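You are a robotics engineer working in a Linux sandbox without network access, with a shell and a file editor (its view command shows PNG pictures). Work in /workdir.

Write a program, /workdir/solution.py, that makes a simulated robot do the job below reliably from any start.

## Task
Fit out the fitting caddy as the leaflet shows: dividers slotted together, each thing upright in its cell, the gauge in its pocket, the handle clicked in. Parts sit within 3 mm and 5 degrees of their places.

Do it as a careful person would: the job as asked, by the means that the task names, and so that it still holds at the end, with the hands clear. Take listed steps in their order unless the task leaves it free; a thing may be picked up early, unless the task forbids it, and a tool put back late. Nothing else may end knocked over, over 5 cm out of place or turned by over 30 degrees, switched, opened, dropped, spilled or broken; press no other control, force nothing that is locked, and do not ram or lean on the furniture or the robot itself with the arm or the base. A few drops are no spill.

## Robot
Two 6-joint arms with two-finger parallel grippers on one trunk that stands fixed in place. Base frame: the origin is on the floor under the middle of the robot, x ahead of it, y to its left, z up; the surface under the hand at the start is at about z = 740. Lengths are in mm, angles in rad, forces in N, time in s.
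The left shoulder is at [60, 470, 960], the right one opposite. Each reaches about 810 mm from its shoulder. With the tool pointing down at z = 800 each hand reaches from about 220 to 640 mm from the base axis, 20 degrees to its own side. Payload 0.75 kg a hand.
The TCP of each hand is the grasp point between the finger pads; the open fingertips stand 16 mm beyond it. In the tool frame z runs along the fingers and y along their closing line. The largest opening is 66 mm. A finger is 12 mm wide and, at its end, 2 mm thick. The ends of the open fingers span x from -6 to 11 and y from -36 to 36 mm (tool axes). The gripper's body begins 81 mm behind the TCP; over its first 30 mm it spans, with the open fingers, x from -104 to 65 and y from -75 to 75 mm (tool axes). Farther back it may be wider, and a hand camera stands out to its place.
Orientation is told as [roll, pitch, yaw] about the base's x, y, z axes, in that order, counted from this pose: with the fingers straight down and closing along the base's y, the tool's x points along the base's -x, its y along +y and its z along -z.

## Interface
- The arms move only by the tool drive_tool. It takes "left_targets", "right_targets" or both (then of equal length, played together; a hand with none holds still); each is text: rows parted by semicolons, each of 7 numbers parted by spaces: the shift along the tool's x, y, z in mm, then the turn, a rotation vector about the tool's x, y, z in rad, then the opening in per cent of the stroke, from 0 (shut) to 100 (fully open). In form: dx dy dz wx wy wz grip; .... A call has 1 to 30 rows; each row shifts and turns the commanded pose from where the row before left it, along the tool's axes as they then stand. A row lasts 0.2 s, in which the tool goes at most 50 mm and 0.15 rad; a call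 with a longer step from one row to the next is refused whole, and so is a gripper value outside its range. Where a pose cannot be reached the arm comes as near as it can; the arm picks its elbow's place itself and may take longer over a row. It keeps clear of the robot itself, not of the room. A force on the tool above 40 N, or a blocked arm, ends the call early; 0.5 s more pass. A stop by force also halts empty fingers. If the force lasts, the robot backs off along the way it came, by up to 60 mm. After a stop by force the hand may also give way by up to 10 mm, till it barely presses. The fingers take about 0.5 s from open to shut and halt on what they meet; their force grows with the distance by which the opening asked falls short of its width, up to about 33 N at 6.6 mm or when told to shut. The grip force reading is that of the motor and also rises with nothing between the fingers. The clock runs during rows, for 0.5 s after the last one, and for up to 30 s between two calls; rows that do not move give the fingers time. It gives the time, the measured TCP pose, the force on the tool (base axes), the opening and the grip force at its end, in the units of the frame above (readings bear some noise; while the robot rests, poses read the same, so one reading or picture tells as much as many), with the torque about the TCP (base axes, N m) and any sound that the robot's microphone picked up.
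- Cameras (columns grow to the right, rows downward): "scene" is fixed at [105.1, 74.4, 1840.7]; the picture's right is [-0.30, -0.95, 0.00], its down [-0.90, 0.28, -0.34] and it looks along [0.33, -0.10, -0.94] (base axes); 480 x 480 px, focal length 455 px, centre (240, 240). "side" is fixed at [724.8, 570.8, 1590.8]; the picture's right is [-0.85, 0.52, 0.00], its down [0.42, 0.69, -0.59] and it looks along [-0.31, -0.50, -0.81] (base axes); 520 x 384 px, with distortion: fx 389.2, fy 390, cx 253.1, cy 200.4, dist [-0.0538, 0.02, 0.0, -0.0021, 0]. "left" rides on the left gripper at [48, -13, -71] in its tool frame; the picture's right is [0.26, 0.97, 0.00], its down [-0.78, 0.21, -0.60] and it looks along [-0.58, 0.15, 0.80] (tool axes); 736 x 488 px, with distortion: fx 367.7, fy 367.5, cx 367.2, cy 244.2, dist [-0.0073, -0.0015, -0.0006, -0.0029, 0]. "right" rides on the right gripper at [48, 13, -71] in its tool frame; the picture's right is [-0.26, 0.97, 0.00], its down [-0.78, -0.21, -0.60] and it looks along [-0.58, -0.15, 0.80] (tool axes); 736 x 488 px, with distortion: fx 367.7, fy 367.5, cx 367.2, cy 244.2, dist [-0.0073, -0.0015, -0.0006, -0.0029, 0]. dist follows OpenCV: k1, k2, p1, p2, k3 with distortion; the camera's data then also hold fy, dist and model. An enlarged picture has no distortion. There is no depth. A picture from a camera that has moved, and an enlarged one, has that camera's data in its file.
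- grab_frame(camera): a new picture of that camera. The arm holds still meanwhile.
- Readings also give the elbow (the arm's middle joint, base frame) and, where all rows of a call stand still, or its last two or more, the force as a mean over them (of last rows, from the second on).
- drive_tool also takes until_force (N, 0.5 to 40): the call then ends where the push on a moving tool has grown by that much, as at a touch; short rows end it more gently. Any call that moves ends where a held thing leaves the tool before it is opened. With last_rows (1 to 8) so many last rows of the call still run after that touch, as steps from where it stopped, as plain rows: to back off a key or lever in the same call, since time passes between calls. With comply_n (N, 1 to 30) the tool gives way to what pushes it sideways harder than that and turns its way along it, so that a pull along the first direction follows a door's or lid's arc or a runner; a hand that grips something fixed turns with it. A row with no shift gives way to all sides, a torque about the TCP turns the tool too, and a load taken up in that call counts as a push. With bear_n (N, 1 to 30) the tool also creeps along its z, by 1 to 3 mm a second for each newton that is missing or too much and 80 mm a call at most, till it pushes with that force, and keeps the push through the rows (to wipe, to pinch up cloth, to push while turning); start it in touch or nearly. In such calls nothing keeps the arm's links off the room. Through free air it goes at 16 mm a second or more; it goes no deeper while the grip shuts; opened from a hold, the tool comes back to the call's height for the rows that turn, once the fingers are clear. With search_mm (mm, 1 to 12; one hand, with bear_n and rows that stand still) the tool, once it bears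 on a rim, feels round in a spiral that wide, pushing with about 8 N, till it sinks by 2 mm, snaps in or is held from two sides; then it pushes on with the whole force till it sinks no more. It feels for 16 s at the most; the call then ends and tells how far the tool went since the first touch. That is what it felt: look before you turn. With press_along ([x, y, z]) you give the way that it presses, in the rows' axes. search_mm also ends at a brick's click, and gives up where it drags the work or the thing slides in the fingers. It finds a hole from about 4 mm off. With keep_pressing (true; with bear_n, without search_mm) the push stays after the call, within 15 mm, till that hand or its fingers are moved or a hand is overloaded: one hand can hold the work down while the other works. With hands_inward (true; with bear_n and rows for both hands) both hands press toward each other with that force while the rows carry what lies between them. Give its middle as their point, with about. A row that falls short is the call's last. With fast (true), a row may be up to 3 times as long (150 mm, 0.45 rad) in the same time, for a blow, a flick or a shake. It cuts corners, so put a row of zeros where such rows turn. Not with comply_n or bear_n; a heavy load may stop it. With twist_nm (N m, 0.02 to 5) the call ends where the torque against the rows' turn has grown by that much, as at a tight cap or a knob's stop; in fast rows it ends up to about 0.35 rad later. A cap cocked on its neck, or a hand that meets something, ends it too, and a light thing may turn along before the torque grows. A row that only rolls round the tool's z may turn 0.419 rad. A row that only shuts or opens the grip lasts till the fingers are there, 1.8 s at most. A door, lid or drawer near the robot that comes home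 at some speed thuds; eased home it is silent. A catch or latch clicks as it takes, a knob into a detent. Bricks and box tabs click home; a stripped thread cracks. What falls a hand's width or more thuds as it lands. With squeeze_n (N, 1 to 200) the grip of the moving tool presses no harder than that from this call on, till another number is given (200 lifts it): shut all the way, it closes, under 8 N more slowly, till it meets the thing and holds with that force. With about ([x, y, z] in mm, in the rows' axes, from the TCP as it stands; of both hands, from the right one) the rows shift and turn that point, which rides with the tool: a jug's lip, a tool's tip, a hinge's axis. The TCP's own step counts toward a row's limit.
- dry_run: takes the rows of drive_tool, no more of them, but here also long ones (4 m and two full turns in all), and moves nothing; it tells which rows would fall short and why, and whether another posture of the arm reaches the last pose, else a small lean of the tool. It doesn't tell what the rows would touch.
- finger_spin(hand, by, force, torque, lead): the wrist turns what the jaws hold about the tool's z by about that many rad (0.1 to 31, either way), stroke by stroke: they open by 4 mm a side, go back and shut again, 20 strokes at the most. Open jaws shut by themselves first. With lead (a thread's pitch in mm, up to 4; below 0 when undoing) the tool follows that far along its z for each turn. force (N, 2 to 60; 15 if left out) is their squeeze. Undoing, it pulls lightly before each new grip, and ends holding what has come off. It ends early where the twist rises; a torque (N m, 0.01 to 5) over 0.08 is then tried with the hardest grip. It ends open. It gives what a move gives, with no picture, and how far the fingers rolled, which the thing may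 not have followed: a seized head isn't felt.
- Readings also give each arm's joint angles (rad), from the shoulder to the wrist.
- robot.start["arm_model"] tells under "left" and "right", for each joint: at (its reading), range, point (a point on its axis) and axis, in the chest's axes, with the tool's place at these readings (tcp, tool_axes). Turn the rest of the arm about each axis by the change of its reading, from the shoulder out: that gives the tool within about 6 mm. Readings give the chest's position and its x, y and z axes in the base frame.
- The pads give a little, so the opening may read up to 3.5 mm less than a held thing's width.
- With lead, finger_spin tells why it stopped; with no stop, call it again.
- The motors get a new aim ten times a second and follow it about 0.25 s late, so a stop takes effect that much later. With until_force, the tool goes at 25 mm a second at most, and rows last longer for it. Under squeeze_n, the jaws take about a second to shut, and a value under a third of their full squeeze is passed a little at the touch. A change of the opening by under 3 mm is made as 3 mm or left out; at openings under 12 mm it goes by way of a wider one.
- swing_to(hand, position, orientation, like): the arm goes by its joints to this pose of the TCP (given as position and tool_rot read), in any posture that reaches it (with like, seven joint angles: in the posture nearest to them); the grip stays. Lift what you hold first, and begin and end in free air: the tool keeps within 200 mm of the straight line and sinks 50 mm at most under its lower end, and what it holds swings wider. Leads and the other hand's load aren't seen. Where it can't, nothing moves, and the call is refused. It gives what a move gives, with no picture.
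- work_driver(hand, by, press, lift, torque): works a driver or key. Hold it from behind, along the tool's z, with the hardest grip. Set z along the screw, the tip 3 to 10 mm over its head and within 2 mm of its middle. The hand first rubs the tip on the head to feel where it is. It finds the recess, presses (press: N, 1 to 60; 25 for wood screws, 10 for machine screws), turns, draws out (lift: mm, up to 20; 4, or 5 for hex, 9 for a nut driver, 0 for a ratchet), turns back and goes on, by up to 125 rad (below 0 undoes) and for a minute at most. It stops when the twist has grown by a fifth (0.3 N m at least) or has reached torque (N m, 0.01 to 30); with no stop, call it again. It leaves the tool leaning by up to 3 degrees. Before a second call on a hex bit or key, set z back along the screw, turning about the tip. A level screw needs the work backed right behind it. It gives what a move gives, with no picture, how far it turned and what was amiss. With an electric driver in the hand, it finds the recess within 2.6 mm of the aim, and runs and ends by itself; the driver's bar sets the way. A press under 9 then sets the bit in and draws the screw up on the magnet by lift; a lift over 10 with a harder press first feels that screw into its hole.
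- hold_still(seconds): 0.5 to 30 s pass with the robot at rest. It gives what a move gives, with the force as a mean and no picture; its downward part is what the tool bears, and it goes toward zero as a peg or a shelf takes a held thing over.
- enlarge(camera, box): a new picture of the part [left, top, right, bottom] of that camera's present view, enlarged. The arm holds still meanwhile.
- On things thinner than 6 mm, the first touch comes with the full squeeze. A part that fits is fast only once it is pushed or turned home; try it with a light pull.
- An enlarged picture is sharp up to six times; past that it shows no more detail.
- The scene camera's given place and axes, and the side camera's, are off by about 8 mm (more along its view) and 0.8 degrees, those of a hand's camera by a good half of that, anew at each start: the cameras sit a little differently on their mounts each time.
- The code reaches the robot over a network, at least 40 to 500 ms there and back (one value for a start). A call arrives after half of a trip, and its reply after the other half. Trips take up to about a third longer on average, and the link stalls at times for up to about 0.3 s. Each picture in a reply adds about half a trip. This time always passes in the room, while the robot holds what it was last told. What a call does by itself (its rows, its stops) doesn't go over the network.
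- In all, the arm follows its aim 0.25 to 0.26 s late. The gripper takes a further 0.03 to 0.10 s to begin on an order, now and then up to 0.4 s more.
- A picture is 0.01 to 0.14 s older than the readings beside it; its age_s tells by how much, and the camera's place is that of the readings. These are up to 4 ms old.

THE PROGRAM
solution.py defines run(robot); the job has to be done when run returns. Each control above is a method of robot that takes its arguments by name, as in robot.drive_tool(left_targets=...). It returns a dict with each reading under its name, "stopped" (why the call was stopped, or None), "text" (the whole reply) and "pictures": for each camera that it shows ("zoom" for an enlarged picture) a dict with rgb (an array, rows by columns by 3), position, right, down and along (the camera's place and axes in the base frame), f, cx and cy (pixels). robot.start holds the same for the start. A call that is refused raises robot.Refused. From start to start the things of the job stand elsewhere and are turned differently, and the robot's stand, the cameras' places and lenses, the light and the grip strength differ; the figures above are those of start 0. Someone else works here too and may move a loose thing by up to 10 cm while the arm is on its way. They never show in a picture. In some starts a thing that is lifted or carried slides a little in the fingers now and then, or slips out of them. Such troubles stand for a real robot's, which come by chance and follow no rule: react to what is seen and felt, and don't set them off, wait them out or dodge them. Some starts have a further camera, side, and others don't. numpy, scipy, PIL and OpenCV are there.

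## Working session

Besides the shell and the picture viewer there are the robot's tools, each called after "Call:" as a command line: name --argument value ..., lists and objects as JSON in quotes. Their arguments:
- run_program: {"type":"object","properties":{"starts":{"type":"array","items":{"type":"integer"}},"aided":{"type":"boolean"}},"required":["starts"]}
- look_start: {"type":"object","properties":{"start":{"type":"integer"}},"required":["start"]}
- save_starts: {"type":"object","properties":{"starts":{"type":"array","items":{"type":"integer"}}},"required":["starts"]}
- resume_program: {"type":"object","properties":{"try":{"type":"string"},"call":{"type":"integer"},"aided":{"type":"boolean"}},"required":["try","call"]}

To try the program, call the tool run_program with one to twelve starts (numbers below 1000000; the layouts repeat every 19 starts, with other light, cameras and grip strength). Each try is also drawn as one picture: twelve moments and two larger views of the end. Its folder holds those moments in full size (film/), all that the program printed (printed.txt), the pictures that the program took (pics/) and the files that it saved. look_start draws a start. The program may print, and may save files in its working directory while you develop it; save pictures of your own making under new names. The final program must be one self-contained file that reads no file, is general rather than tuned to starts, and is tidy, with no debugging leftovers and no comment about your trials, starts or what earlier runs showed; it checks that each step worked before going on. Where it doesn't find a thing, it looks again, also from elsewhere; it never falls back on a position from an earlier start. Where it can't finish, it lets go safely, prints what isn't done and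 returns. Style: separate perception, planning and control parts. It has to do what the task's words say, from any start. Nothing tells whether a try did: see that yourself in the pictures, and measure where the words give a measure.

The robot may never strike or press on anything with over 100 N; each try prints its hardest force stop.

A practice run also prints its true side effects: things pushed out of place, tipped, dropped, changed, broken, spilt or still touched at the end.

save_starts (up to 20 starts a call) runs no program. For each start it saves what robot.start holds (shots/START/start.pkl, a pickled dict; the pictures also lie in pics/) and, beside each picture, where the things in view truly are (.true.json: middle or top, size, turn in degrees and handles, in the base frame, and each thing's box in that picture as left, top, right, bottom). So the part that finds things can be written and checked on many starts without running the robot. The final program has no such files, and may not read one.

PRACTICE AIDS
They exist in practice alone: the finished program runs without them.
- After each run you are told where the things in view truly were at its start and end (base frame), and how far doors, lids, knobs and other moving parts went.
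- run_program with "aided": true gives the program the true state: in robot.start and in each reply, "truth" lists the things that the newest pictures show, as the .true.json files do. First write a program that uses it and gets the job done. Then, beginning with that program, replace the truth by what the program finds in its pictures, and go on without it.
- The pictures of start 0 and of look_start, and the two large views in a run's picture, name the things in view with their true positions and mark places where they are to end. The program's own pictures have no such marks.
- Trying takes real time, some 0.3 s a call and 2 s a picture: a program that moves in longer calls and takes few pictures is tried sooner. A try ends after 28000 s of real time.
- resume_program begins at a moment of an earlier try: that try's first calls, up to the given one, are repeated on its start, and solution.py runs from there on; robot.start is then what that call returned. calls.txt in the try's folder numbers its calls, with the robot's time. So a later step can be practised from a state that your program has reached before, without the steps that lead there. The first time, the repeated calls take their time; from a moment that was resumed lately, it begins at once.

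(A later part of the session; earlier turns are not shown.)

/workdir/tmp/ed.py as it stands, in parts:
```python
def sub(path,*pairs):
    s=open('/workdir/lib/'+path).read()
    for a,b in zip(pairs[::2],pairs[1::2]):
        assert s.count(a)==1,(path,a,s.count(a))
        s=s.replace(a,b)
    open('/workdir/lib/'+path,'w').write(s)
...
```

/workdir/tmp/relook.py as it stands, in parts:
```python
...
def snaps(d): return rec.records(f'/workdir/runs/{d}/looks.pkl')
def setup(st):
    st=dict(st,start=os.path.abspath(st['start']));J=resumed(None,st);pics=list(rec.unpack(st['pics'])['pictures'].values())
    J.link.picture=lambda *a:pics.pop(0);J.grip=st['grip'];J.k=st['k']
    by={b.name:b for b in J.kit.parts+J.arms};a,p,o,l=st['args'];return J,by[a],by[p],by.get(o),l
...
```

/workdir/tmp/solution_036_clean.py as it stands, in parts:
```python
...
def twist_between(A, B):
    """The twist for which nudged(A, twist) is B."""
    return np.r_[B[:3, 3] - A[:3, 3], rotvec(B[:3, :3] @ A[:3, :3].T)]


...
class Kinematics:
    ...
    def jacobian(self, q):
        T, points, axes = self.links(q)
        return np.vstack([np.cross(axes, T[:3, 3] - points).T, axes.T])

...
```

```bash
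cd /workdir && cat lib/eyes.py; cat tmp/relook.py
```

```text
from arm import *

# ======================================================================================
# Perception 3: keeping track of the parts and the hands.
# ======================================================================================

TILES = [(x, y) for x in (370, 640) for y in (-450, -150, 150, 450)]
SURE = 0.3                              # the least credit at which a part counts as seen


class Eyes:
    def __init__(self, link, kit, arms):
        self.link, self.kit, self.arms = link, kit, arms
        pictures = link.reading['pictures']
        self.overhead = Frame(camera_pose(pictures['scene']))
        cameras = {'scene': self.overhead, **{arm.name: arm.camera for arm in arms}}
        self.lenses = {name: View(pictures[name], frame) for name, frame in cameras.items()}
        shoulders = [arm.kinematics.shoulder for arm in arms]
        mounts = [Round(p - 130 * Z, p + 50 * Z, 75, 75, 'robot', drawn=False) for p in shoulders]
        self.platform = Body('platform', [box((-300, 180), (-640, 640), (700, 833), 'robot', drawn=False)] + mounts)
        self.robot = [self.platform] + [body for arm in arms for body in (arm.hand, arm.limbs)]
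        self.known = []                             # the parts whose places are known
        self.measured = set()                       # those of them that a hand's camera has seen there
        self.shades = {}                            # the colour that each thing was found to have
        self.lost = {}                              # where a part was before it went missing
        self.refuted = collections.defaultdict(list)    # poses at which a close look missed a part

    def view(self, camera, points=None):
        """A new picture, enlarged on the points if there are any, with the robot masked."""
        lens, box = self.lenses[camera], None
        if points is not None:
            pixels = lens.project(points)
            size = lens.size * np.clip((np.ptp(pixels, axis=0) / lens.size).max(), 1 / 6, 1)
            corner = np.clip((pixels.min(0) + pixels.max(0) - size) / 2, 0, lens.size - size)
            box = [int(value) for value in (*corner, *(corner + size))]
        view = View(self.link.picture(camera, box), lens.parent)
        if camera == 'scene':
            view.hide(self.robot, 0.012 * view.focal[0])
        else:
            view.hide([lens.parent.parent], 0.015 * view.focal[0])
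        return view

    def family(self, root):
        return [root] + [part for part in self.known if part.parent is root]

    def standing(self):
        """The parts that rest on the table."""
        return [part for part in self.known if part.parent is None]

    def forget(self, root):
        self.known = [part for part in self.known if root not in part.chain()]
        if root in self.measured or root not in self.lost:
            self.lost[root] = root.p
        self.measured.discard(root)
        root.ride(None)

    def refute(self, part):
        self.refuted[part].append(corners(part))
        self.forget(part)

    def missing(self):
        return [part for part in self.kit.parts if part.parent is None and part not in self.known]

    def overhead_views(self):
        square = np.array(list(itertools.product((-180, 180), (-195, 195), [TABLE + 25])))
        return [self.view('scene')] + [self.view('scene', square + [x, y, 0]) for x, y in TILES]

    def guesses(self, bodies, views):
        """Put bodies[0] in turn at each place where it may be. One that was lost can also lie
        on its side, rest on other parts, or sit in any free place that is made for it."""
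        root, ground = bodies[0], [part for part in self.known if part.parent or part.place is None]
        loose = [part for part in self.known if part not in ground]
        fallen = root in self.lost and root in self.kit.steps
        for rest, on_top in itertools.product(root.rests if fallen else root.rests[:1], range(1 + fallen)):
            for T in candidates(bodies, views, loose if on_top else self.known, rest, self.lost.get(root)):
                root.T = T
                if fallen:
                    if lay(root, ground, views[0].p) < 3 and on_top:
                        continue
                    try_out(bodies, views, self.known)
                    lay(root, ground, views[0].p)
                yield
        for support, place in root.homes * fallen:
            taken = [norm((part.local - place)[:3, 3] * [1, 1, 3]) < 10 for part in self.family(support)[1:]]
            if support in self.known and not any(taken):
                root.parent, root.local = support, place
                yield

    def find(self, roots, views):
        """Search the views for parts that are missing; each false find makes it harder to convince."""
        for root in roots:
            bodies, trials = [root] + [part for part in self.kit.steps if part.parent is root], [(0.0, None, root.T)]
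            for _ in self.guesses(bodies, views):
                sure = try_out(bodies, views, self.known) * nearness(root.p, self.lost.get(root))
                doubts = sum(norm(corners(root)[:, None] - old, axis=2).min(1).max() < 14 for old in self.refuted[root])
                trials.append((sure * 0.7 ** doubts, root.parent, root.local))
            sure, root.parent, root.local = max(trials, key=lambda trial: trial[0])
            if sure < SURE + 0.04 * min(len(self.refuted[root]), 4):
                root.ride(None)
                continue
            self.known += bodies
            if root is self.kit.caddy and self.kit.gauge not in bodies:
                root.T = max(root.T, root.T @ upright(0, 0, 0, np.pi), key=lambda T: pocket_shows(T, views))
            if root in self.kit.things:
                self.shades[root] = shade_of(root, sharpest(views, root.p)[0], self.known)
        self.tell_apart()

    def tell_apart(self):
        """Reels differ by their colours alone: share out those on the table among the names, all at once."""
        reels = [thing for thing in self.kit.things if 'reel' in thing.name and thing.parent is None]
        found = [(reel.T, self.shades[reel]) for reel in reels if reel in self.known]
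        misfits = [[norm(shade - features(COLOURS[reel.colour])) ** 2 for reel in reels] for _, shade in found]
        self.known = [part for part in self.known if part not in reels]
        for i, j in zip(*linear_sum_assignment(np.reshape(misfits, (len(found), len(reels))))):
            reels[j].T, self.shades[reels[j]] = found[i]
            self.known.append(reels[j])

    def confirm(self, views, least_sight=0.2):
        """Follow small shifts of what stands on the table, and forget what has visibly gone."""
        for root in self.standing():
            chosen, bodies = sharpest(views, apply(root.T, root.centre), 1 + (root.radius > 60)), self.family(root)
            fit = Fit(chosen, bodies, self.known, {root: spread(3, 8 if root.radius < 60 else 1.5)[:, FLAT]})
            sure = credit(fit.explore().refine(), bodies, np.nan, least_sight)
            if not sure > SURE:
                fit.undo()
            if sure < 0.75 * SURE:
                self.forget(root)

    def glance(self):
        """Whether the loose things, as far as they are in sight from above, are still where they were."""
        things = [part for part in self.standing() if part in self.kit.things]
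        if things:
            view = self.view('scene', np.vstack([corners(part, 15) for part in things]))
            for thing in things:
                fit = Fit([view], [thing], self.known, {thing: spread(2.5, 3)[:, FLAT]}).refine((3.0, 1.5))
                sure = credit(fit, [thing], 1.0, 0.7)
                fit.undo()
                if sure < 0.6 * SURE:
                    return False
        return True

    def level_overhead(self, views):
        """Correct the overhead camera's height and tilt by the sizes and heights of the parts."""
        free = {part: spread(30, 5)[:, FLAT] for part in self.standing()}
        free[self.overhead] = spread(15, 0.8)[:, 2:5]
        return Fit(views[1:], self.known, self.known, free).refine((2.5, 2.0, 1.1))

    def calibrate(self, arm):
        """Find how the camera sits on the hand, by the edges of the open fingers. They stand out
        best where the brighter of two backgrounds is kept."""
        picture, earlier = self.link.picture(arm.name), self.lenses[arm.name].rgb
        brighter = picture['rgb'].mean(2, keepdims=True) > earlier.mean(2, keepdims=True)
        view = View({**picture, 'rgb': np.where(brighter, picture['rgb'], earlier)}, arm.camera)
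        fit = Fit([view], [arm.hand], [arm.hand], {arm.camera: spread([4, 4, 6], 0.3, arm.camera.T[:3, :3])})
        trials = []
        for state in 1.3 * np.random.default_rng(0).normal(size=(40, 6)):
            fit.adopt(state)
            trials.append((fit.explore().refine((5.0, 3.0, 2.0, 1.1)).support()[0], fit.state))
        fit.adopt(max(trials, key=lambda trial: trial[0])[1])
        return fit.refine()

    def locate(self, arm, view, freedom):
        return Fit([view], self.known, self.known + self.robot, {arm.hand: freedom}).explore().refine()

    def register(self):
        """Find both hands in the overhead camera's map, and shift the map into the robot's frame."""
        fits = [self.locate(arm, self.view(arm.name), spread(14, 2.5)) for arm in self.arms]
        offset = np.mean([arm.read[:3, 3] - arm.hand.p for arm in self.arms], axis=0) * (X + Y)
        for frame in self.standing() + [self.overhead] + [arm.hand for arm in self.arms]:
            frame.T = shift(*offset) @ frame.T
        for arm, fit in zip(self.arms, fits):
            arm.sighted(fit.doubt(arm.hand))

    def look(self, arm, part, observer, freedom):
        """See where the arm's hand and the part truly are, through its own camera and that of
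        an observer. `freedom` is how far the part may be from where it is believed to be.
        Tell whether it was seen; if not, nothing is learnt."""
        watchers = [arm] + [observer] * (observer is not None)
        views = [self.view(arm.name)]
        handed = observer is not None and observer.held is part
        if handed:
            views.append(self.view(observer.name))
        elif observer:
            rim = along_edges(corners(self.kit.caddy, 8)[1::2], 30)
            rim = rim[np.argsort(norm(rim - part.p, axis=1))[:len(rim) // 2]]
            views.append(self.view(observer.name, np.vstack([corners(part, 28), rim])))
        others = [body for body in self.known if part not in body.chain()]
        free = {body: spread(1.5, 0.4 if body.radius > 60 else 3)[:, FLAT] for body in others
                if body.parent is None and any(view.faces(body) for view in views)}
        free.update({watcher.hand: np.linalg.cholesky(watcher.doubt) for watcher in watchers})
        free[part] = freedom
        trials = []
        for width in (1.0, 2.5):
            fit = Fit(views, self.known, self.known + self.robot, {frame: width * S for frame, S in free.items()})
            if handed:
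                fit.explore([arm.hand], others).explore([observer.hand], [part])
            elif observer:
                fit.explore([observer.hand], others)
            fit.explore([arm.hand]).explore([part]).refine()
            shares = [share for share, weight in (fit.support(part, view) for view in views) if weight > 8]
            overall = fit.support()[0]
            clarity = min(shares + [overall])
            trials.append((clarity + overall - 0.01 * width, fit, fit.state, overall, presence(fit, part)))
            fit.undo()
            if clarity > SURE + 0.07:
                break
        _, fit, state, overall, own = max(trials, key=lambda trial: trial[0])
        self.fit = fit
        if overall < SURE or own < SURE * (0.6 if handed or part.parent in (arm.hand, self.kit.caddy) else 1):
            return False
        fit.adopt(state)
        self.measured.add(part)
        for watcher in watchers:
            watcher.sighted(fit.doubt(watcher.hand))
        return True

    def inspect(self, watchers):
        """Measure all that is in the caddy through these hands' cameras; tell which things are gone."""
        caddy, inside = self.kit.caddy, self.family(self.kit.caddy)[1:]
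        views = [self.view(arm.name, np.vstack([corners(part, 20) for part in [caddy] + inside])) for arm in watchers]
        free = {arm.hand: 1.5 * np.linalg.cholesky(arm.doubt) for arm in watchers}
        free.update({part: 1.5 * freedom_at_rest(part) for part in [caddy] + inside})
        fit = Fit(views, [caddy] + inside, self.known + self.robot, free)
        for frame in [arm.hand for arm in watchers] + inside:
            fit.explore([frame])
        self.fit = fit.refine()
        return [part for part in inside if part in self.kit.things and presence(fit, part) < 0.6 * SURE]


def presence(fit, part):
    """How sure it is that the part is there: by its edges, or where those are faint, by its colours too."""
    return max(fit.support(part)[0], credit(fit, [part]))


"""rerun recorded looks offline: RUN "filter(st)" [cols]"""
import sys,os;sys.path[:0]=['/workdir/lib','/workdir/tmp']
from dbg import *
def snaps(d): return rec.records(f'/workdir/runs/{d}/looks.pkl')
def setup(st):
    st=dict(st,start=os.path.abspath(st['start']));J=resumed(None,st);pics=list(rec.unpack(st['pics'])['pictures'].values())
    J.link.picture=lambda *a:pics.pop(0);J.grip=st['grip'];J.k=st['k']
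    by={b.name:b for b in J.kit.parts+J.arms};a,p,o,l=st['args'];return J,by[a],by[p],by.get(o),l
def relook(st,show=True):
    J,a,p,o,l=setup(st);ok='';t=time.process_time();J.shot=lambda tag:'#%d %s'%(st['k'],tag)
    try: Job.see(J,a,p,o,l)
    except Trouble: ok='FAIL '
    if show: J.debug(ok+st['tag']+' %.1fs'%(time.process_time()-t),a,p)
    return J
if __name__=='__main__':
    ims=[]
    for st in snaps(sys.argv[1]):
        k,name,tag=st['k'],st['args'][1],st['tag']
        if eval(sys.argv[2]):
            J=relook(st);f=J.eyes.fit;im=np.hstack([cv2.resize(draw(f,v),(736,488)) for v in f.views]);ims.append(np.pad(im,[[0,0],[0,1472-im.shape[1]],[0,0]]))
    cv2.imwrite('/workdir/tmp/a.png',np.vstack(ims[-4:]))
```

```bash
cd /workdir && export OMP_NUM_THREADS=1; (timeout 200 python tmp/mock.py "[0]" > tmp/mock0.txt 2>&1 &) ; grep -n "FAIL\|Trying\|meeting" runs/038_start85/printed.txt | head -20;  grep -n "FAIL\|Trying\|meeting" runs/038_start81/printed.txt | head -20
```

```text
7:Trying again: the right arm was stopped: stopped in row 15 (right hand): the held thing left the tool; the commanded pose is now the measured one.
18:Trying again: the pincushion is not where it should be.
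23:Trying again: the pincushion is not where it should be.
28:Trying again: the pincushion is not where it should be.
33:Trying again: the pincushion is not where it should be.
36:FAILED pincushion too many tries
7:Trying again: the white reel has left the fingers.
18:Trying again: the fingers did not shut on the white reel.
24:Trying again: the fingers did not shut on the white reel.
29:Trying again: the right arm was stopped: stopped in row 6 (right hand): the force on the tool passed its limit at 40 N (the readings are from after the stop); the commanded pose is now the measured one.
35:Trying again: the fingers did not shut on the white reel.
39:FAILED white reel too many tries
```

```bash
cd /workdir; cat tmp/mock0.txt | tail -20; sed -n 7,36p runs/038_start85/printed.txt | cut -c1-220; ls runs/038_start85/dbg | head -40
```

```text
0 l0/1 l12/2 l0/1 l12/2 l21/4 r28/3 r21/1 r12/1 r0/1 r21/1 r12/1 r0/0 r0/1 r12/3s r0/2 r0/1 r12/1 I2 l0/1 l26/1 Pr0 I2 rows 2657 ease 0.14 27s
Trying again: the right arm was stopped: stopped in row 15 (right hand): the held thing left the tool; the commanded pose is now the measured one.
REVIEW c32
   found pincushion None [279. -12. 760.] x [ 0.03 -0.05 -1.  ] z [-0.83  0.56 -0.05] tilt 93 moved ?
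  saved at call 47
pincushion left HANDOVER cost 0.3 lean 3 [ 0.  5. 11.] cpu 60 t 103
  #3 c51 appro83 sup 0.60 all 0.71 [ -9.3 -11.9 -33.1   0.6   7.9   5.7]
  #4 c55 appro94 sup 0.59 all 0.67 [-0.3 -1.5  1.6  0.5  0.4  0.6]
  #5 c59 appro94 sup 0.57 all 0.66 [-0.9 -0.4 -0.6  0.1  0.   1.8]
  saved at call 61
MEETING pincushion left cost 32.8 [310.   0. 921.] yaw 150 pads [ 0.  0. 29.] z [ 0.  0. -1.] 1s
  #6 c68 appro83 sup 0.02/0.54 all 0.03/0.08 [  0.7   1.  -46.2  -0.    0.1  -0. ]
Trying again: the pincushion is not where it should be.
REVIEW c68
  saved at call 81
MEETING pincushion left cost 32.8 [310.   0. 921.] yaw 150 pads [ 0.  0. 29.] z [ 0.  0. -1.] 1s
  #7 c86 appro83 sup 0.01/0.55 all 0.04/0.09 [  1.   -0.7 -46.9   0.1   0.    0.2]
Trying again: the pincushion is not where it should be.
REVIEW c86
  saved at call 99
MEETING pincushion left cost 32.8 [310.   0. 921.] yaw 150 pads [ 0.  0. 29.] z [ 0.  0. -1.] 1s
  #8 c104 appro83 sup 0.02/0.56 all 0.03/0.08 [  0.6  -0.7 -46.3   0.3  -0.2   0. ]
Trying again: the pincushion is not where it should be.
REVIEW c104
  saved at call 117
MEETING pincushion left cost 32.8 [310.   0. 921.] yaw 150 pads [ 0.  0. 29.] z [ 0.  0. -1.] 1s
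  #9 c122 appro83 sup 0.01/0.53 all 0.04/0.10 [ -0.7  -0.  -44.9   0.1  -0.1  -0.1]
Trying again: the pincushion is not where it should be.
REVIEW c122
  saved at call 135
FAILED pincushion too many tries
001.jpg
002.jpg
003.jpg
004.jpg
005.jpg
006.jpg
007.jpg
008.jpg
009.jpg
```

View /workdir/runs/038_start85/dbg/006.jpg

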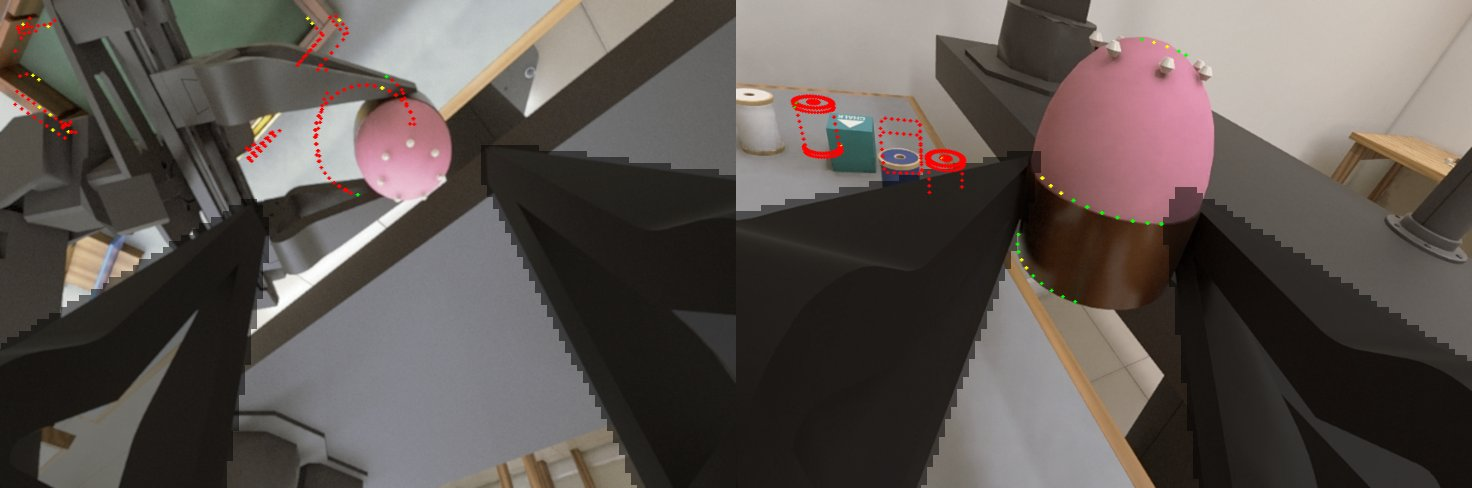

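```bash
cd /workdir && sed -n 7,40p runs/038_start81/printed.txt | cut -c1-200; ls runs/038_start81/dbg
```

```text
Trying again: the white reel has left the fingers.
REVIEW c32
   found white reel None [ 642. -471.  755.] x [ 0.04  0.02 -1.  ] z [-0.    1.    0.02] tilt 89 moved ?
  saved at call 46
white reel right HANDOVER cost 3.1 lean 3 [ 0.  5. 11.] cpu 46 t 107
  #3 c50 appro83 sup 0.57 all 0.62 [ -1.6  -7.9 -41.8  -0.3  -0.2  -0.7]
  #4 c54 appro94 sup 0.56 all 0.57 [-0.6 -0.2 -0.1 -0.2  1.4  0.2]
  saved at call 56
MEETING white reel right cost 10.5 [380.   0. 908.] yaw 30 pads [ 0.  0. 47.] z [-0.   -0.66 -0.75] 1s
  #5 c63 appro83 sup 0.23/0.55 all 0.48/0.30 [-12.8   2.9 -20.4  -1.5   2.8  -2. ]
  #6 c68 appro94 sup 0.10/0.53 all 0.41/0.29 [ 0.3  0.6 -0.  -0.3 -0.  -0.2]
Trying again: the fingers did not shut on the white reel.
REVIEW c70
  saved at call 83
MEETING white reel right cost 11.3 [310. -90. 908.] yaw -90 pads [-0. -0. 47.] z [ 0.63  0.17 -0.75] 1s
  #7 c90 appro83 sup 0.19/0.50 all 0.54/0.24 [-22.4   4.  -33.7   0.4  -0.2  -0.4]
  #8 c95 appro94 sup 0.11/0.52 all 0.53/0.23 [-1.   0.9 -0.6 -0.1  0.1 -0.5]
Trying again: the fingers did not shut on the white reel.
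REVIEW c97
  saved at call 110
MEETING white reel right cost 10.5 [310. -90. 908.] yaw -30 pads [ 0.  0. 47.] z [ 0.57 -0.33 -0.75] 1s
   STOP 113 stopped in row 6 (right hand): the force on the tool passed its limit at 40 N (the readings are from after the
Trying again: the right arm was stopped: stopped in row 6 (right hand): the force on the tool passed its limit at 40 N (the readings are from after the stop); the commanded pose is now the measured on
REVIEW c113
  saved at call 124
MEETING white reel right cost 10.5 [310. -90. 908.] yaw -30 pads [ 0.  0. 47.] z [ 0.57 -0.33 -0.75] 1s
  #9 c132 appro83 sup 0.24/0.54 all 0.46/0.54 [-28.4  -2.4 -30.1   0.4   1.8  -0.3]
  #10 c137 appro94 sup 0.08/0.46 all 0.41/0.46 [-0.8 -0.2 -0.4  0.1  0.1 -0.2]
Trying again: the fingers did not shut on the white reel.
REVIEW c139
   found caddy None [493.  15. 740.] x [-0.08 -1.    0.  ] z [0. 0. 1.] tilt 0 moved 6
  saved at call 152
FAILED white reel too many tries
  saved at call 153
001.jpg
002.jpg
003.jpg
004.jpg
005.jpg
006.jpg
007.jpg
008.jpg
009.jpg
010.jpg
```

View /workdir/runs/038_start81/dbg/005.jpg

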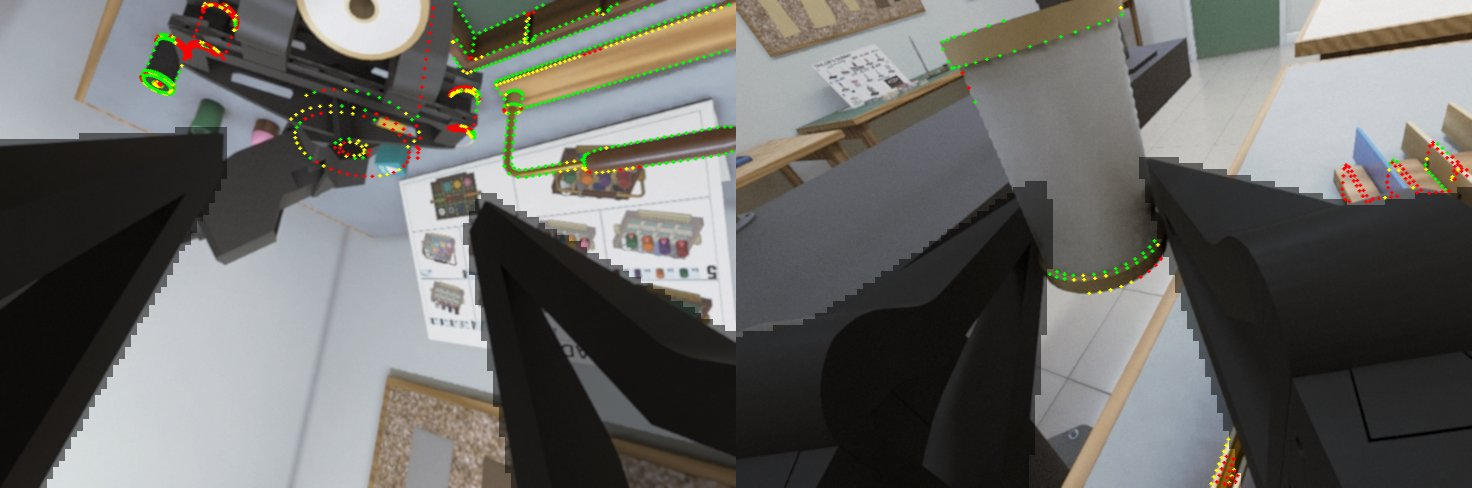

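```bash
cd /workdir && sed -n 95,293p lib/fit.py; grep -n "class \|def \|doubt" lib/kin.py lib/arm.py
```

```text
class Edges:
    """Points on the edges of a body that a view should show, with the colour step expected
    across each; `bodies` are all that may hide it or lie behind it. Offsets are counted in
    grains: pixels, but no finer than the models are true."""

    GRAIN = 0.42

    def __init__(self, view, body, bodies, spacing=7.0):
        def grain_at(places):
            return np.maximum(self.GRAIN * view.focal[0] / norm(places - view.p, axis=1), 1)

        self.view, self.body = view, body
        eye = apply(inv(body.T), view.p)
        ends = apply(body.T, np.concatenate([s.segments(eye) for s in body.solids]))
        along = ends[:, 1] - ends[:, 0]
        lengths = norm(np.diff(view.project(ends), axis=1)[:, 0], axis=1) / grain_at(ends.mean(1))
        counts = np.clip(np.round(lengths / spacing), lengths > 0.7, 120).astype(int)
        line = np.repeat(np.arange(len(ends)), counts)
        part = (np.arange(len(line)) - (np.cumsum(counts) - counts)[line] + 0.5) / counts[line]
        points = ends[line, 0] + along[line] * part[:, None]
        pixels, distance = view.project(points), norm(points - view.p, axis=1)
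        keep = np.flatnonzero(view.shows(pixels) & ((points - view.p) @ view.T[:3, 2] > 15))
        keep = keep[cast(bodies, view.p, unit(points[keep] - view.p))[0] > distance[keep] - 0.3]
        self.count = len(keep)
        if not self.count:
            return
        line, points, pixels = line[keep], points[keep], pixels[keep]
        tangent = unit(view.project(points + 0.1 * unit(along[line])) - pixels)
        across = tangent @ [[0, 1], [-1, 0]] * grain_at(points)[:, None]
        (d0, n0, m0, _), (d1, n1, m1, _) = (cast(bodies, view.p, view.rays(pixels + side * across))
                                            for side in (-1.3, 1.3))
        gap = abs(np.minimum(d0, 1e4) - np.minimum(d1, 1e4))
        plain = m0 == m1
        use = (~plain | ((n0 * n1).sum(1) < 0.6) | (gap > 12)) & (m0 != 'robot') & (m1 != 'robot')
        self.count = use.sum()
        self.line, self.part = line[use], part[keep][use]
        self.local = apply(inv(body.T), points[use])
        self.pixels, self.across = pixels[use], across[use]
        self.normal = self.across / (self.across ** 2).sum(1, keepdims=True)
        self.step = looks(m1[use], n1[use]) - looks(m0[use], n0[use])
        stretch = np.minimum(1, 1.5 * lengths / counts.clip(1) / spacing)
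        self.weight = np.where(plain[use], 0.4, 1.0) * stretch[self.line]

    def offsets(self):
        """How far each point has moved along its normal since it was laid out."""
        return ((self.view.project(apply(self.body.T, self.local)) - self.pixels) * self.normal).sum(1)

    def slopes(self, frame):
        """The offsets per twist of a frame that carries the view or the body."""
        sign = (frame in self.body.chain()) - (frame in self.view.chain())
        points = apply(self.body.T, self.local)
        moved = self.view.project(points + 0.05 * np.eye(3)[:, None]) - self.view.project(points)
        g = (moved * self.normal).sum(2).T / 0.05 * sign
        return np.c_[g, np.cross(points - frame.p, g)]

    def search(self, reach):
        """Find the likeliest few edges in the picture along each normal, within `reach`."""
        places = np.arange(-int(reach) - 3, int(reach) + 4, dtype=float)
        grid = self.pixels[:, None] + places[:, None] * self.across[:, None]
        tangent = (self.across @ [[0, 1], [-1, 0]])[:, None]
        profile = sum(cv2.remap(self.view.image, (grid + k * tangent).astype(np.float32), None, cv2.INTER_LINEAR,
                                borderMode=cv2.BORDER_REPLICATE) for k in (-1.6, 0, 1.6)) / 3
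        sharp = norm((profile[:, 2:] - profile[:, :-2]) * [1, 0.6, 0.6], axis=2)
        before, here, after = sharp[:, 1:-3], sharp[:, 2:-2], sharp[:, 3:-1]
        step = (profile[:, 6:] + profile[:, 5:-1] - profile[:, 1:-5] - profile[:, :-6]) / 2
        expected = self.step[:, None]
        slack = np.c_[0.45 + 0.4 * abs(self.step[:, :1]), 0.12 + 0.4 * norm(self.step[:, 1:], axis=1)[:, None] * [1, 1]]
        likeness = np.exp(-0.5 * (((step - 0.85 * expected) / slack[:, None]) ** 2).sum(2))
        alike = (step * expected * [1, 3, 3]).sum(2) >= -0.02
        merit = here ** 2 / (here ** 2 + 0.05 ** 2) * (0.1 + 0.9 * likeness) * np.where(alike, 1, 0.4)
        merit *= (here >= before) & (here > after) & self.view.shows(grid[:, 3:-3])
        fine = places[3:-3] + 0.5 * (after - before) / np.maximum(2 * here - before - after, 1e-6)
        best = np.argsort(-merit, axis=1)[:, :2 + int(reach) // 8]
        self.found, self.merit = np.take_along_axis(fine, best, 1), np.take_along_axis(merit, best, 1)

    def match(self, offsets, blur):
        """For offsets (..., points): the misfit to the best edge nearby, and how good that is."""
        misfit = self.found - offsets[..., None]
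        merit = self.merit * np.exp(-0.5 * (misfit / blur) ** 2)
        best = merit.argmax(-1)[..., None]
        return np.take_along_axis(misfit, best, -1)[..., 0], np.take_along_axis(merit, best, -1)[..., 0] * self.weight

    def score(self, offsets, blur):
        """Summed merit for each row of offsets, by table."""
        cell = blur / 3
        half = int((abs(self.found[self.merit > 0]).max(initial=1) + 3 * blur) / cell)
        table = self.match(np.arange(-half, half + 1)[:, None] * cell + np.zeros(self.count), blur)[1]
        return table[np.clip(offsets / cell + half + 0.5, 0, 2 * half).astype(int), np.arange(self.count)].sum(1)


class Fit:
    """Moves the `free` views and bodies ({frame: spread}) until the edges of the `targets`
    lie on those in the views."""

    STIFFNESS = 0.35        # what one well matched edge point counts against the prior

    def __init__(self, views, targets, bodies, free):
        self.views, self.targets, self.bodies, self.free = views, targets, bodies, free
        self.prior = {frame: (frame.T, frame.local @ inv(frame.T)) for frame in free}
        bounds = np.cumsum([0] + [S.shape[1] for S in free.values()])
        self.columns = {frame: slice(a, b) for frame, a, b in zip(free, bounds, bounds[1:])}
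        self.state = np.zeros(bounds[-1])
        self.information = np.eye(bounds[-1])
        self.edges = []

    def lay_out(self, frames, targets, spacing):
        """The edges of the targets in each view that one of the frames moves against them."""
        edges = (Edges(view, body, self.bodies, spacing) for view in self.views for body in targets
                 if (set(view.chain()) ^ set(body.chain())) & set(frames) and view.faces(body))
        self.edges = [e for e in edges if e.count > 2]

    def slopes(self, edges):
        J = np.zeros((edges.count, len(self.state)))
        for frame in edges.view.chain() + edges.body.chain():
            if frame in self.free:
                J[:, self.columns[frame]] = edges.slopes(frame) @ self.free[frame]
        return J

    def adopt(self, state):
        self.state = state
        for frame, S in self.free.items():
            T, to_parent = self.prior[frame]
            frame.set_local(to_parent @ nudged(T, S @ state[self.columns[frame]]))

    def undo(self):
        self.adopt(0 * self.state)

    def explore(self, frames=None, targets=None):
        """Search widely for some of the frames, by some of the edges: a population of poses is
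        narrowed down on ever sharper edges."""
        self.lay_out(frames or self.free, targets or self.targets, 11.0)
        if not self.edges:
            return self
        active = np.r_[tuple(self.columns[frame] for frame in frames or self.free)]
        slopes, origin = [self.slopes(e)[:, active] for e in self.edges], -self.state[active]
        for e, J in zip(self.edges, slopes):
            e.search(min(3 * np.percentile(norm(J, axis=1), 90) + 4, 110))
        J = np.vstack(slopes)
        gram, eye = J.T @ J / len(J), np.eye(len(active))
        random = np.random.default_rng(0)
        crowd = np.vstack([0 * origin, 1.3 * random.normal(size=(1500, len(eye)))])
        blur = max(np.sqrt(np.trace(gram)) / 3, 1.5)
        while True:
            crowd = self.climb(self.best(crowd, origin, slopes, blur, 20, gram), origin, slopes, blur)
            if blur <= 1.5:
                break
            jitter = np.linalg.cholesky(np.linalg.inv(2 * eye + 2 * gram / blur ** 2))
            crowd = np.vstack([crowd, crowd.repeat(30, 0) + random.normal(size=(30 * len(crowd), len(eye))) @ jitter.T])
            blur = max(blur / 2, 1.5)
        state = self.state.copy()
        state[active] += self.best(crowd, origin, slopes, blur, 1, gram)[0]
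        self.adopt(state)
        return self

    def best(self, crowd, origin, slopes, blur, count, gram):
        """The highest scoring poses that differ from one another in the picture."""
        score = sum(e.score(crowd @ J.T, blur) for e, J in zip(self.edges, slopes))
        score = self.STIFFNESS * score - 0.5 * ((crowd - origin) ** 2).sum(1)
        crowd, chosen = crowd[np.argsort(-score)], []
        while len(crowd) and len(chosen) < count:
            chosen.append(crowd[0])
            apart = crowd - crowd[0]
            crowd = crowd[((apart @ gram) * apart).sum(1) > (0.7 * blur) ** 2]
        return np.array(chosen)

    def climb(self, crowd, origin, slopes, blur, rounds=4):
        J = np.vstack(slopes)
        for _ in range(rounds):
            misfit, merit = np.concatenate([e.match(crowd @ S.T, blur) for e, S in zip(self.edges, slopes)], 2)
            weighted = J.T * (merit * self.STIFFNESS / blur ** 2)[:, None]
            information = weighted @ J + np.eye(J.shape[1])
            pull = weighted @ misfit[..., None] - (crowd - origin)[..., None]
            crowd = crowd + np.linalg.solve(information, pull)[..., 0]
        if J.shape[1] == len(self.state):
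            self.information = information[0]
        return crowd

    def refine(self, blurs=(2.0, 1.1)):
        for blur in blurs:
            self.lay_out(self.free, self.targets, 7.0)
            if not self.edges:
                break
            for e in self.edges:
                e.search(3 * blur + 2)
            slopes = [self.slopes(e) for e in self.edges]
            self.adopt(self.state + self.climb(0 * self.state[None], -self.state, slopes, blur, 6)[0])
        return self

    def support(self, body=None, view=None):
        """Of the edges that should show: the share that was found, and their weight."""
        chosen = [e for e in self.edges if body in (None, e.body) and view in (None, e.view)]
        total = sum(e.weight.sum() for e in chosen)
        return sum(e.match(e.offsets(), 1.3)[1].sum() for e in chosen) / max(total, 1e-6), total

    def doubt(self, frame):
        """Covariance of the frame's twist."""
        S, columns = self.free[frame], self.columns[frame]
        return S @ np.linalg.inv(self.information)[columns, columns] @ S.T
lib/kin.py:11:class Kinematics:
lib/kin.py:16:    def __init__(self, model, chest):
lib/kin.py:21:    def links(self, q):
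lib/kin.py:33:    def forward(self, q):
lib/kin.py:36:    def jacobian(self, q):
lib/kin.py:40:    def inverse(self, T):
lib/kin.py:52:    def ease(self, q):
lib/kin.py:56:    def levers(self, q):
lib/kin.py:65:class Friction:
lib/kin.py:73:    def __init__(self, kinematics):
lib/kin.py:77:    def sag_and_band(self, q):
lib/kin.py:81:    def command(self, q, push):
lib/kin.py:86:    def learn(self, start, commands, reached):
lib/kin.py:96:class PoseError:
lib/kin.py:103:    def __init__(self, kinematics):
lib/kin.py:107:    def trend(self, q):
lib/kin.py:111:    def kernel(self, qs, trends, q, trend):
lib/kin.py:115:    def add(self, q, twist, doubt):
lib/kin.py:117:        self.samples = [s for s in self.samples if norm(s[0] - q) > 0.1][-39:] + [(q, twist, doubt, self.trend(q))]
lib/kin.py:118:        self.qs, twists, doubts, trends = zip(*self.samples)
lib/kin.py:121:        for i, doubt in enumerate(doubts):
lib/kin.py:123:            K[block, block] += (doubt + np.diag(self.NOISE ** 2)) * (0.003 if i == len(doubts) - 1 else 1)
lib/kin.py:127:    def predict(self, q):
lib/arm.py:10:class Trouble(Exception):
lib/arm.py:14:class Stopped(Trouble):
lib/arm.py:18:class Hopeless(Trouble):
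lib/arm.py:22:def above(T, height):
lib/arm.py:27:class Link:
lib/arm.py:30:    def __init__(self, robot):
lib/arm.py:34:    def move(self, control, **arguments):
lib/arm.py:44:    def picture(self, camera, box=None):
lib/arm.py:50:class Arm:
lib/arm.py:54:    def __init__(self, link, name):
lib/arm.py:66:    def refresh(self):
lib/arm.py:73:        twist, self.doubt = self.error.predict(self.q)
lib/arm.py:78:    def limb_solids(self, q):
lib/arm.py:84:    def sighted(self, doubt):
lib/arm.py:86:        self.error.add(self.q, twist_between(self.read, self.hand.T), doubt)
lib/arm.py:87:        self.doubt = self.error.predict(self.q)[1]
lib/arm.py:89:    def hand_at(self, q):
lib/arm.py:92:    def joints_for(self, T):
lib/arm.py:99:    def swing(self, q):
lib/arm.py:109:    def arrive(self, aim, stopped):
lib/arm.py:121:    def grips(self, part):
lib/arm.py:126:    def drive(self, commands, free=False):
lib/arm.py:147:    def follow(self, path, free):
lib/arm.py:162:    def run(self, legs):
lib/arm.py:169:    def turn_waist(self, angle):
lib/arm.py:173:    def trace(self, poses, free=False):
lib/arm.py:182:    def glide(self, T, step=6.0, free=True):
lib/arm.py:185:    def lower(self, T, free=True, stride=14.0):
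lib/arm.py:191:    def rise(self, height):
lib/arm.py:194:    def settle(self, goal, points, tolerance, tries=5):
lib/arm.py:211:    def press(self, q, force):
lib/arm.py:216:    def set_opening(self, gap, squeeze=None):
```

```bash
cd /workdir && export OMP_NUM_THREADS=1; sed -n 94,134p lib/kin.py; sed -n 20,26p lib/arm.py; sed -n 50,98p lib/arm.py; cat > tmp/q1.py <<'E'
import sys;sys.path[:0]=['/workdir/lib','/workdir/tmp']
from relook import *
for run,ks in (('038_start85',(6,)),('038_start81',(5,7,9))):
    for st in snaps(run):
        if st['k'] in ks:
            J,a,p,o,l=setup(st)
            for h in (a,o):
                s=np.sqrt(np.diag(h.doubt));tw=twist_between(h.read,h.hand.T)
                print(run,st['k'],h.name,'doubt',s[:3].round(1),(s[3:]/DEG).round(1),'corr',tw[:3].round(1),(tw[3:]/DEG).round(1),'q',h.q.round(2))
E
python tmp/q1.py
```

```text
class PoseError:
    """The twist from where the hand is read to where the cameras saw it: a Gaussian process
    over the joint angles, with offsets of the joints and of the tool as its trend."""

    OFFSETS = np.array([0.4, 0.6, 0.6, 1.5, 1.5, 1.5]) * DEG
    FIXED, LOCAL, NOISE = (np.repeat([mm, deg * DEG], 3) for mm, deg in ((6, 1.5), (2.5, 0.7), (1.0, 0.3)))

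    def __init__(self, kinematics):
        self.kinematics = kinematics
        self.samples = []

    def trend(self, q):
        axes = np.kron(np.eye(2), self.kinematics.forward(q)[:3, :3])
        return np.hstack([self.kinematics.jacobian(q) * self.OFFSETS, axes * self.FIXED, np.diag(self.FIXED)])

    def kernel(self, qs, trends, q, trend):
        near = np.exp(-0.5 * ((np.reshape(qs, (-1, 6)) - q) ** 2 @ [1, 1, 1, 0.4, 0.4, 0.2]) / 0.35 ** 2)
        return trends @ trend.T + np.kron(near[:, None], np.diag(self.LOCAL ** 2))

    def add(self, q, twist, doubt):
        """The newest sample is followed exactly, so that small moves after a look are true to it."""
        self.samples = [s for s in self.samples if norm(s[0] - q) > 0.1][-39:] + [(q, twist, doubt, self.trend(q))]
        self.qs, twists, doubts, trends = zip(*self.samples)
        self.trends = np.vstack(trends)
        K = np.hstack([self.kernel(self.qs, self.trends, q, trend) for q, trend in zip(self.qs, trends)])
        for i, doubt in enumerate(doubts):
            block = slice(6 * i, 6 * i + 6)
            K[block, block] += (doubt + np.diag(self.NOISE ** 2)) * (0.003 if i == len(doubts) - 1 else 1)
        self.inverse = np.linalg.inv(K)
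        self.weights = self.inverse @ np.concatenate(twists)

    def predict(self, q):
        """The twist at these joint angles, and its covariance."""
        trend = self.trend(q)
        prior = self.kernel([q], trend, q, trend) + np.diag((0.7 * self.NOISE) ** 2)
        if not self.samples:
            return np.zeros(6), prior
        k = self.kernel(self.qs, self.trends, q, trend)
        return k.T @ self.weights, prior - k.T @ self.inverse @ k


def above(T, height):
    """The hand's pose T drawn up as steeply as it can be without a move along the fingers' closing line."""
    return shift(*height * unit(Z - T[2, 1] * T[:3, 1])) @ T


class Arm:
    """`read` is the tool's pose by the motors, `aim` its commanded pose, and `hand` stands where
    it is believed to be. Goals are given as joint angles."""

    def __init__(self, link, name):
        self.link, self.name, self.side = link, name, 1 if name == 'left' else -1
        self.kinematics = Kinematics(link.reading['arm_model'][name], link.reading['chest position'])
        self.friction, self.error = Friction(self.kinematics), PoseError(self.kinematics)
        self.hand = Body(f'{name} hand', hand_solids(STROKE, self.side))
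        self.limbs = Body(f'{name} arm', self.hand.solids)
        self.refresh()
        self.camera = Frame(camera_pose(link.reading['pictures'][name]), self.hand)
        self.aim, self.aim_known = self.read, False
        self.opening, self.squeeze = STROKE, 200
        self.held = None

    def refresh(self):
        reading = self.link.reading
        R = Rotation.from_euler('xyz', reading[f'{self.name}_tool_rot']).as_matrix() @ DOWN
        self.read = pose(R, reading[f'{self.name}_position'])
        self.q = self.kinematics.inverse(self.read)
        self.overturned = reading[f'{self.name}_joint angles'][JOINTS[WRIST]] < 0       # the wrist is bent backward
        self.gap, self.force = reading[f'{self.name}_finger_gap'], np.array(reading[f'{self.name}_ft_force'])
        twist, self.doubt = self.error.predict(self.q)
        self.hand.T = nudged(self.read, twist)
        self.hand.set_solids(hand_solids(round(2 * self.gap) / 2, self.side))
        self.limbs.set_solids(self.limb_solids(self.q))

    def limb_solids(self, q):
        points = self.kinematics.links(q)[1]
        reach = 30 * unit(points[WRIST] - points[ELBOW])
        return [Round(points[SHOULDER] - 60 * Z, points[ELBOW] + 30 * Z, 65, 50, 'robot', drawn=False),
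                Round(points[ELBOW] - 2 * reach, points[WRIST] + reach, 50, 42, 'robot', drawn=False)]

    def sighted(self, doubt):
        """Learn from where a picture has just put the hand."""
        self.error.add(self.q, twist_between(self.read, self.hand.T), doubt)
        self.doubt = self.error.predict(self.q)[1]

    def hand_at(self, q):
        return nudged(self.kinematics.forward(q), self.error.predict(q)[0])

    def joints_for(self, T):
        """The joint readings at which the hand truly is at T."""
        q = self.kinematics.inverse(T)
        for _ in range(3):
            q = self.kinematics.inverse(nudged(T, -self.error.predict(q)[0]))
        return q

038_start85 6 right doubt [8.1 8.1 3.4] [2.  2.  0.9] corr [ 2.3 -1.   2.1] [0.9 0.5 4. ] q [ 1.1   0.7   0.69 -0.03  1.76 -1.46]
038_start85 6 left doubt [8.5 5.2 7.7] [2.1 1.4 2. ] corr [-11.7  -6.6 -15.8] [ 4.1 -3.  -3.9] q [0.67 0.73 1.66 1.8  1.49 0.74]
038_start81 5 left doubt [6.  5.7 7. ] [1.5 1.6 1.5] corr [0.1 0.9 0.2] [-2.5  1.3 -0.2] q [ 0.97  0.3   1.49  0.03  0.66 -0.1 ]
038_start81 5 right doubt [5.1 5.  6.3] [1.3 1.4 1.8] corr [-10.1   8.8  -7.9] [-3.2 -3.3  1.3] q [0.59 0.94 1.29 1.7  1.56 0.92]
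038_start81 7 left doubt [3.  3.  2.8] [0.8 0.8 0.7] corr [ 2.1 10.   1.9] [-1.4  3.   1.8] q [ 1.13  0.49  1.2   0.13  0.76 -0.29]
038_start81 7 right doubt [3.6 3.7 3.6] [1. 1. 1.] corr [-5.5 12.9 12.8] [-3.2 -2.3  1.9] q [0.6  0.62 2.26 2.21 1.53 0.25]
038_start81 9 left doubt [2.7 2.5 2.4] [0.7 0.7 0.7] corr [-0.2 12.6  0.6] [-1.3  3.2  1.7] q [ 1.19  0.49  1.1  -0.18  0.85  0.15]
038_start81 9 right doubt [2.6 2.5 2.5] [0.7 0.7 0.7] corr [-11.1   9.5  15.2] [-3.2 -2.8  1.5] q [0.51 0.81 1.57 1.48 1.83 0.73]
```

```bash
cd /workdir && export OMP_NUM_THREADS=1; cp -r lib tmp/lib_038; cd tmp && python - <<'E'
from ed import *
sub('eyes.py',"""        free[part] = freedom
        trials = []
        for width in (1.0, 2.5):""","""        free[part] = freedom
        if handed and observer.hand not in self.met:
            free[observer.hand] = np.hstack([free[observer.hand], observer.kinematics.jacobian(observer.q) * SIDEWAYS])
        trials = []
        for width in (1.0, 2.5):""",
"""        self.shades = {} ""","""        self.met = set()
        self.shades = {} """,
"""SURE = 0.3 ""","""SIDEWAYS = np.array([0, 1, 1, 4, 4, 2]) * DEG
SURE = 0.3 """)
E
cd ..; (timeout 250 python tmp/relook.py 038_start85 "k in (6,7)" > tmp/r85.txt 2>&1; cp tmp/a.png tmp/a85.png) ; timeout 250 python tmp/relook.py 038_start81 "k in (5,7,9)"; cat tmp/r85.txt
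```

```text
  #5 appro83 1.7s sup 0.60/0.53 all 0.62/0.24 [-45.1   8.8 -37.4  -3.2   6.3  -4. ]
  #7 appro83 1.5s sup 0.20/0.51 all 0.54/0.21 [-21.9   3.8 -29.5   1.1  -2.9   0.2]
  #9 appro83 1.1s sup 0.21/0.55 all 0.47/0.55 [-26.9   5.  -33.    1.    0.1   1.2]
  #6 FAIL appro83 0.9s sup 0.02/0.37 all 0.03/0.05 [-43.4 195.9 176.9   0.    0.4  -0. ]
  #7 FAIL appro83 0.9s sup 0.02/0.39 all 0.03/0.05 [-44.3 196.8 175.7   0.3  -0.1   0. ]
```

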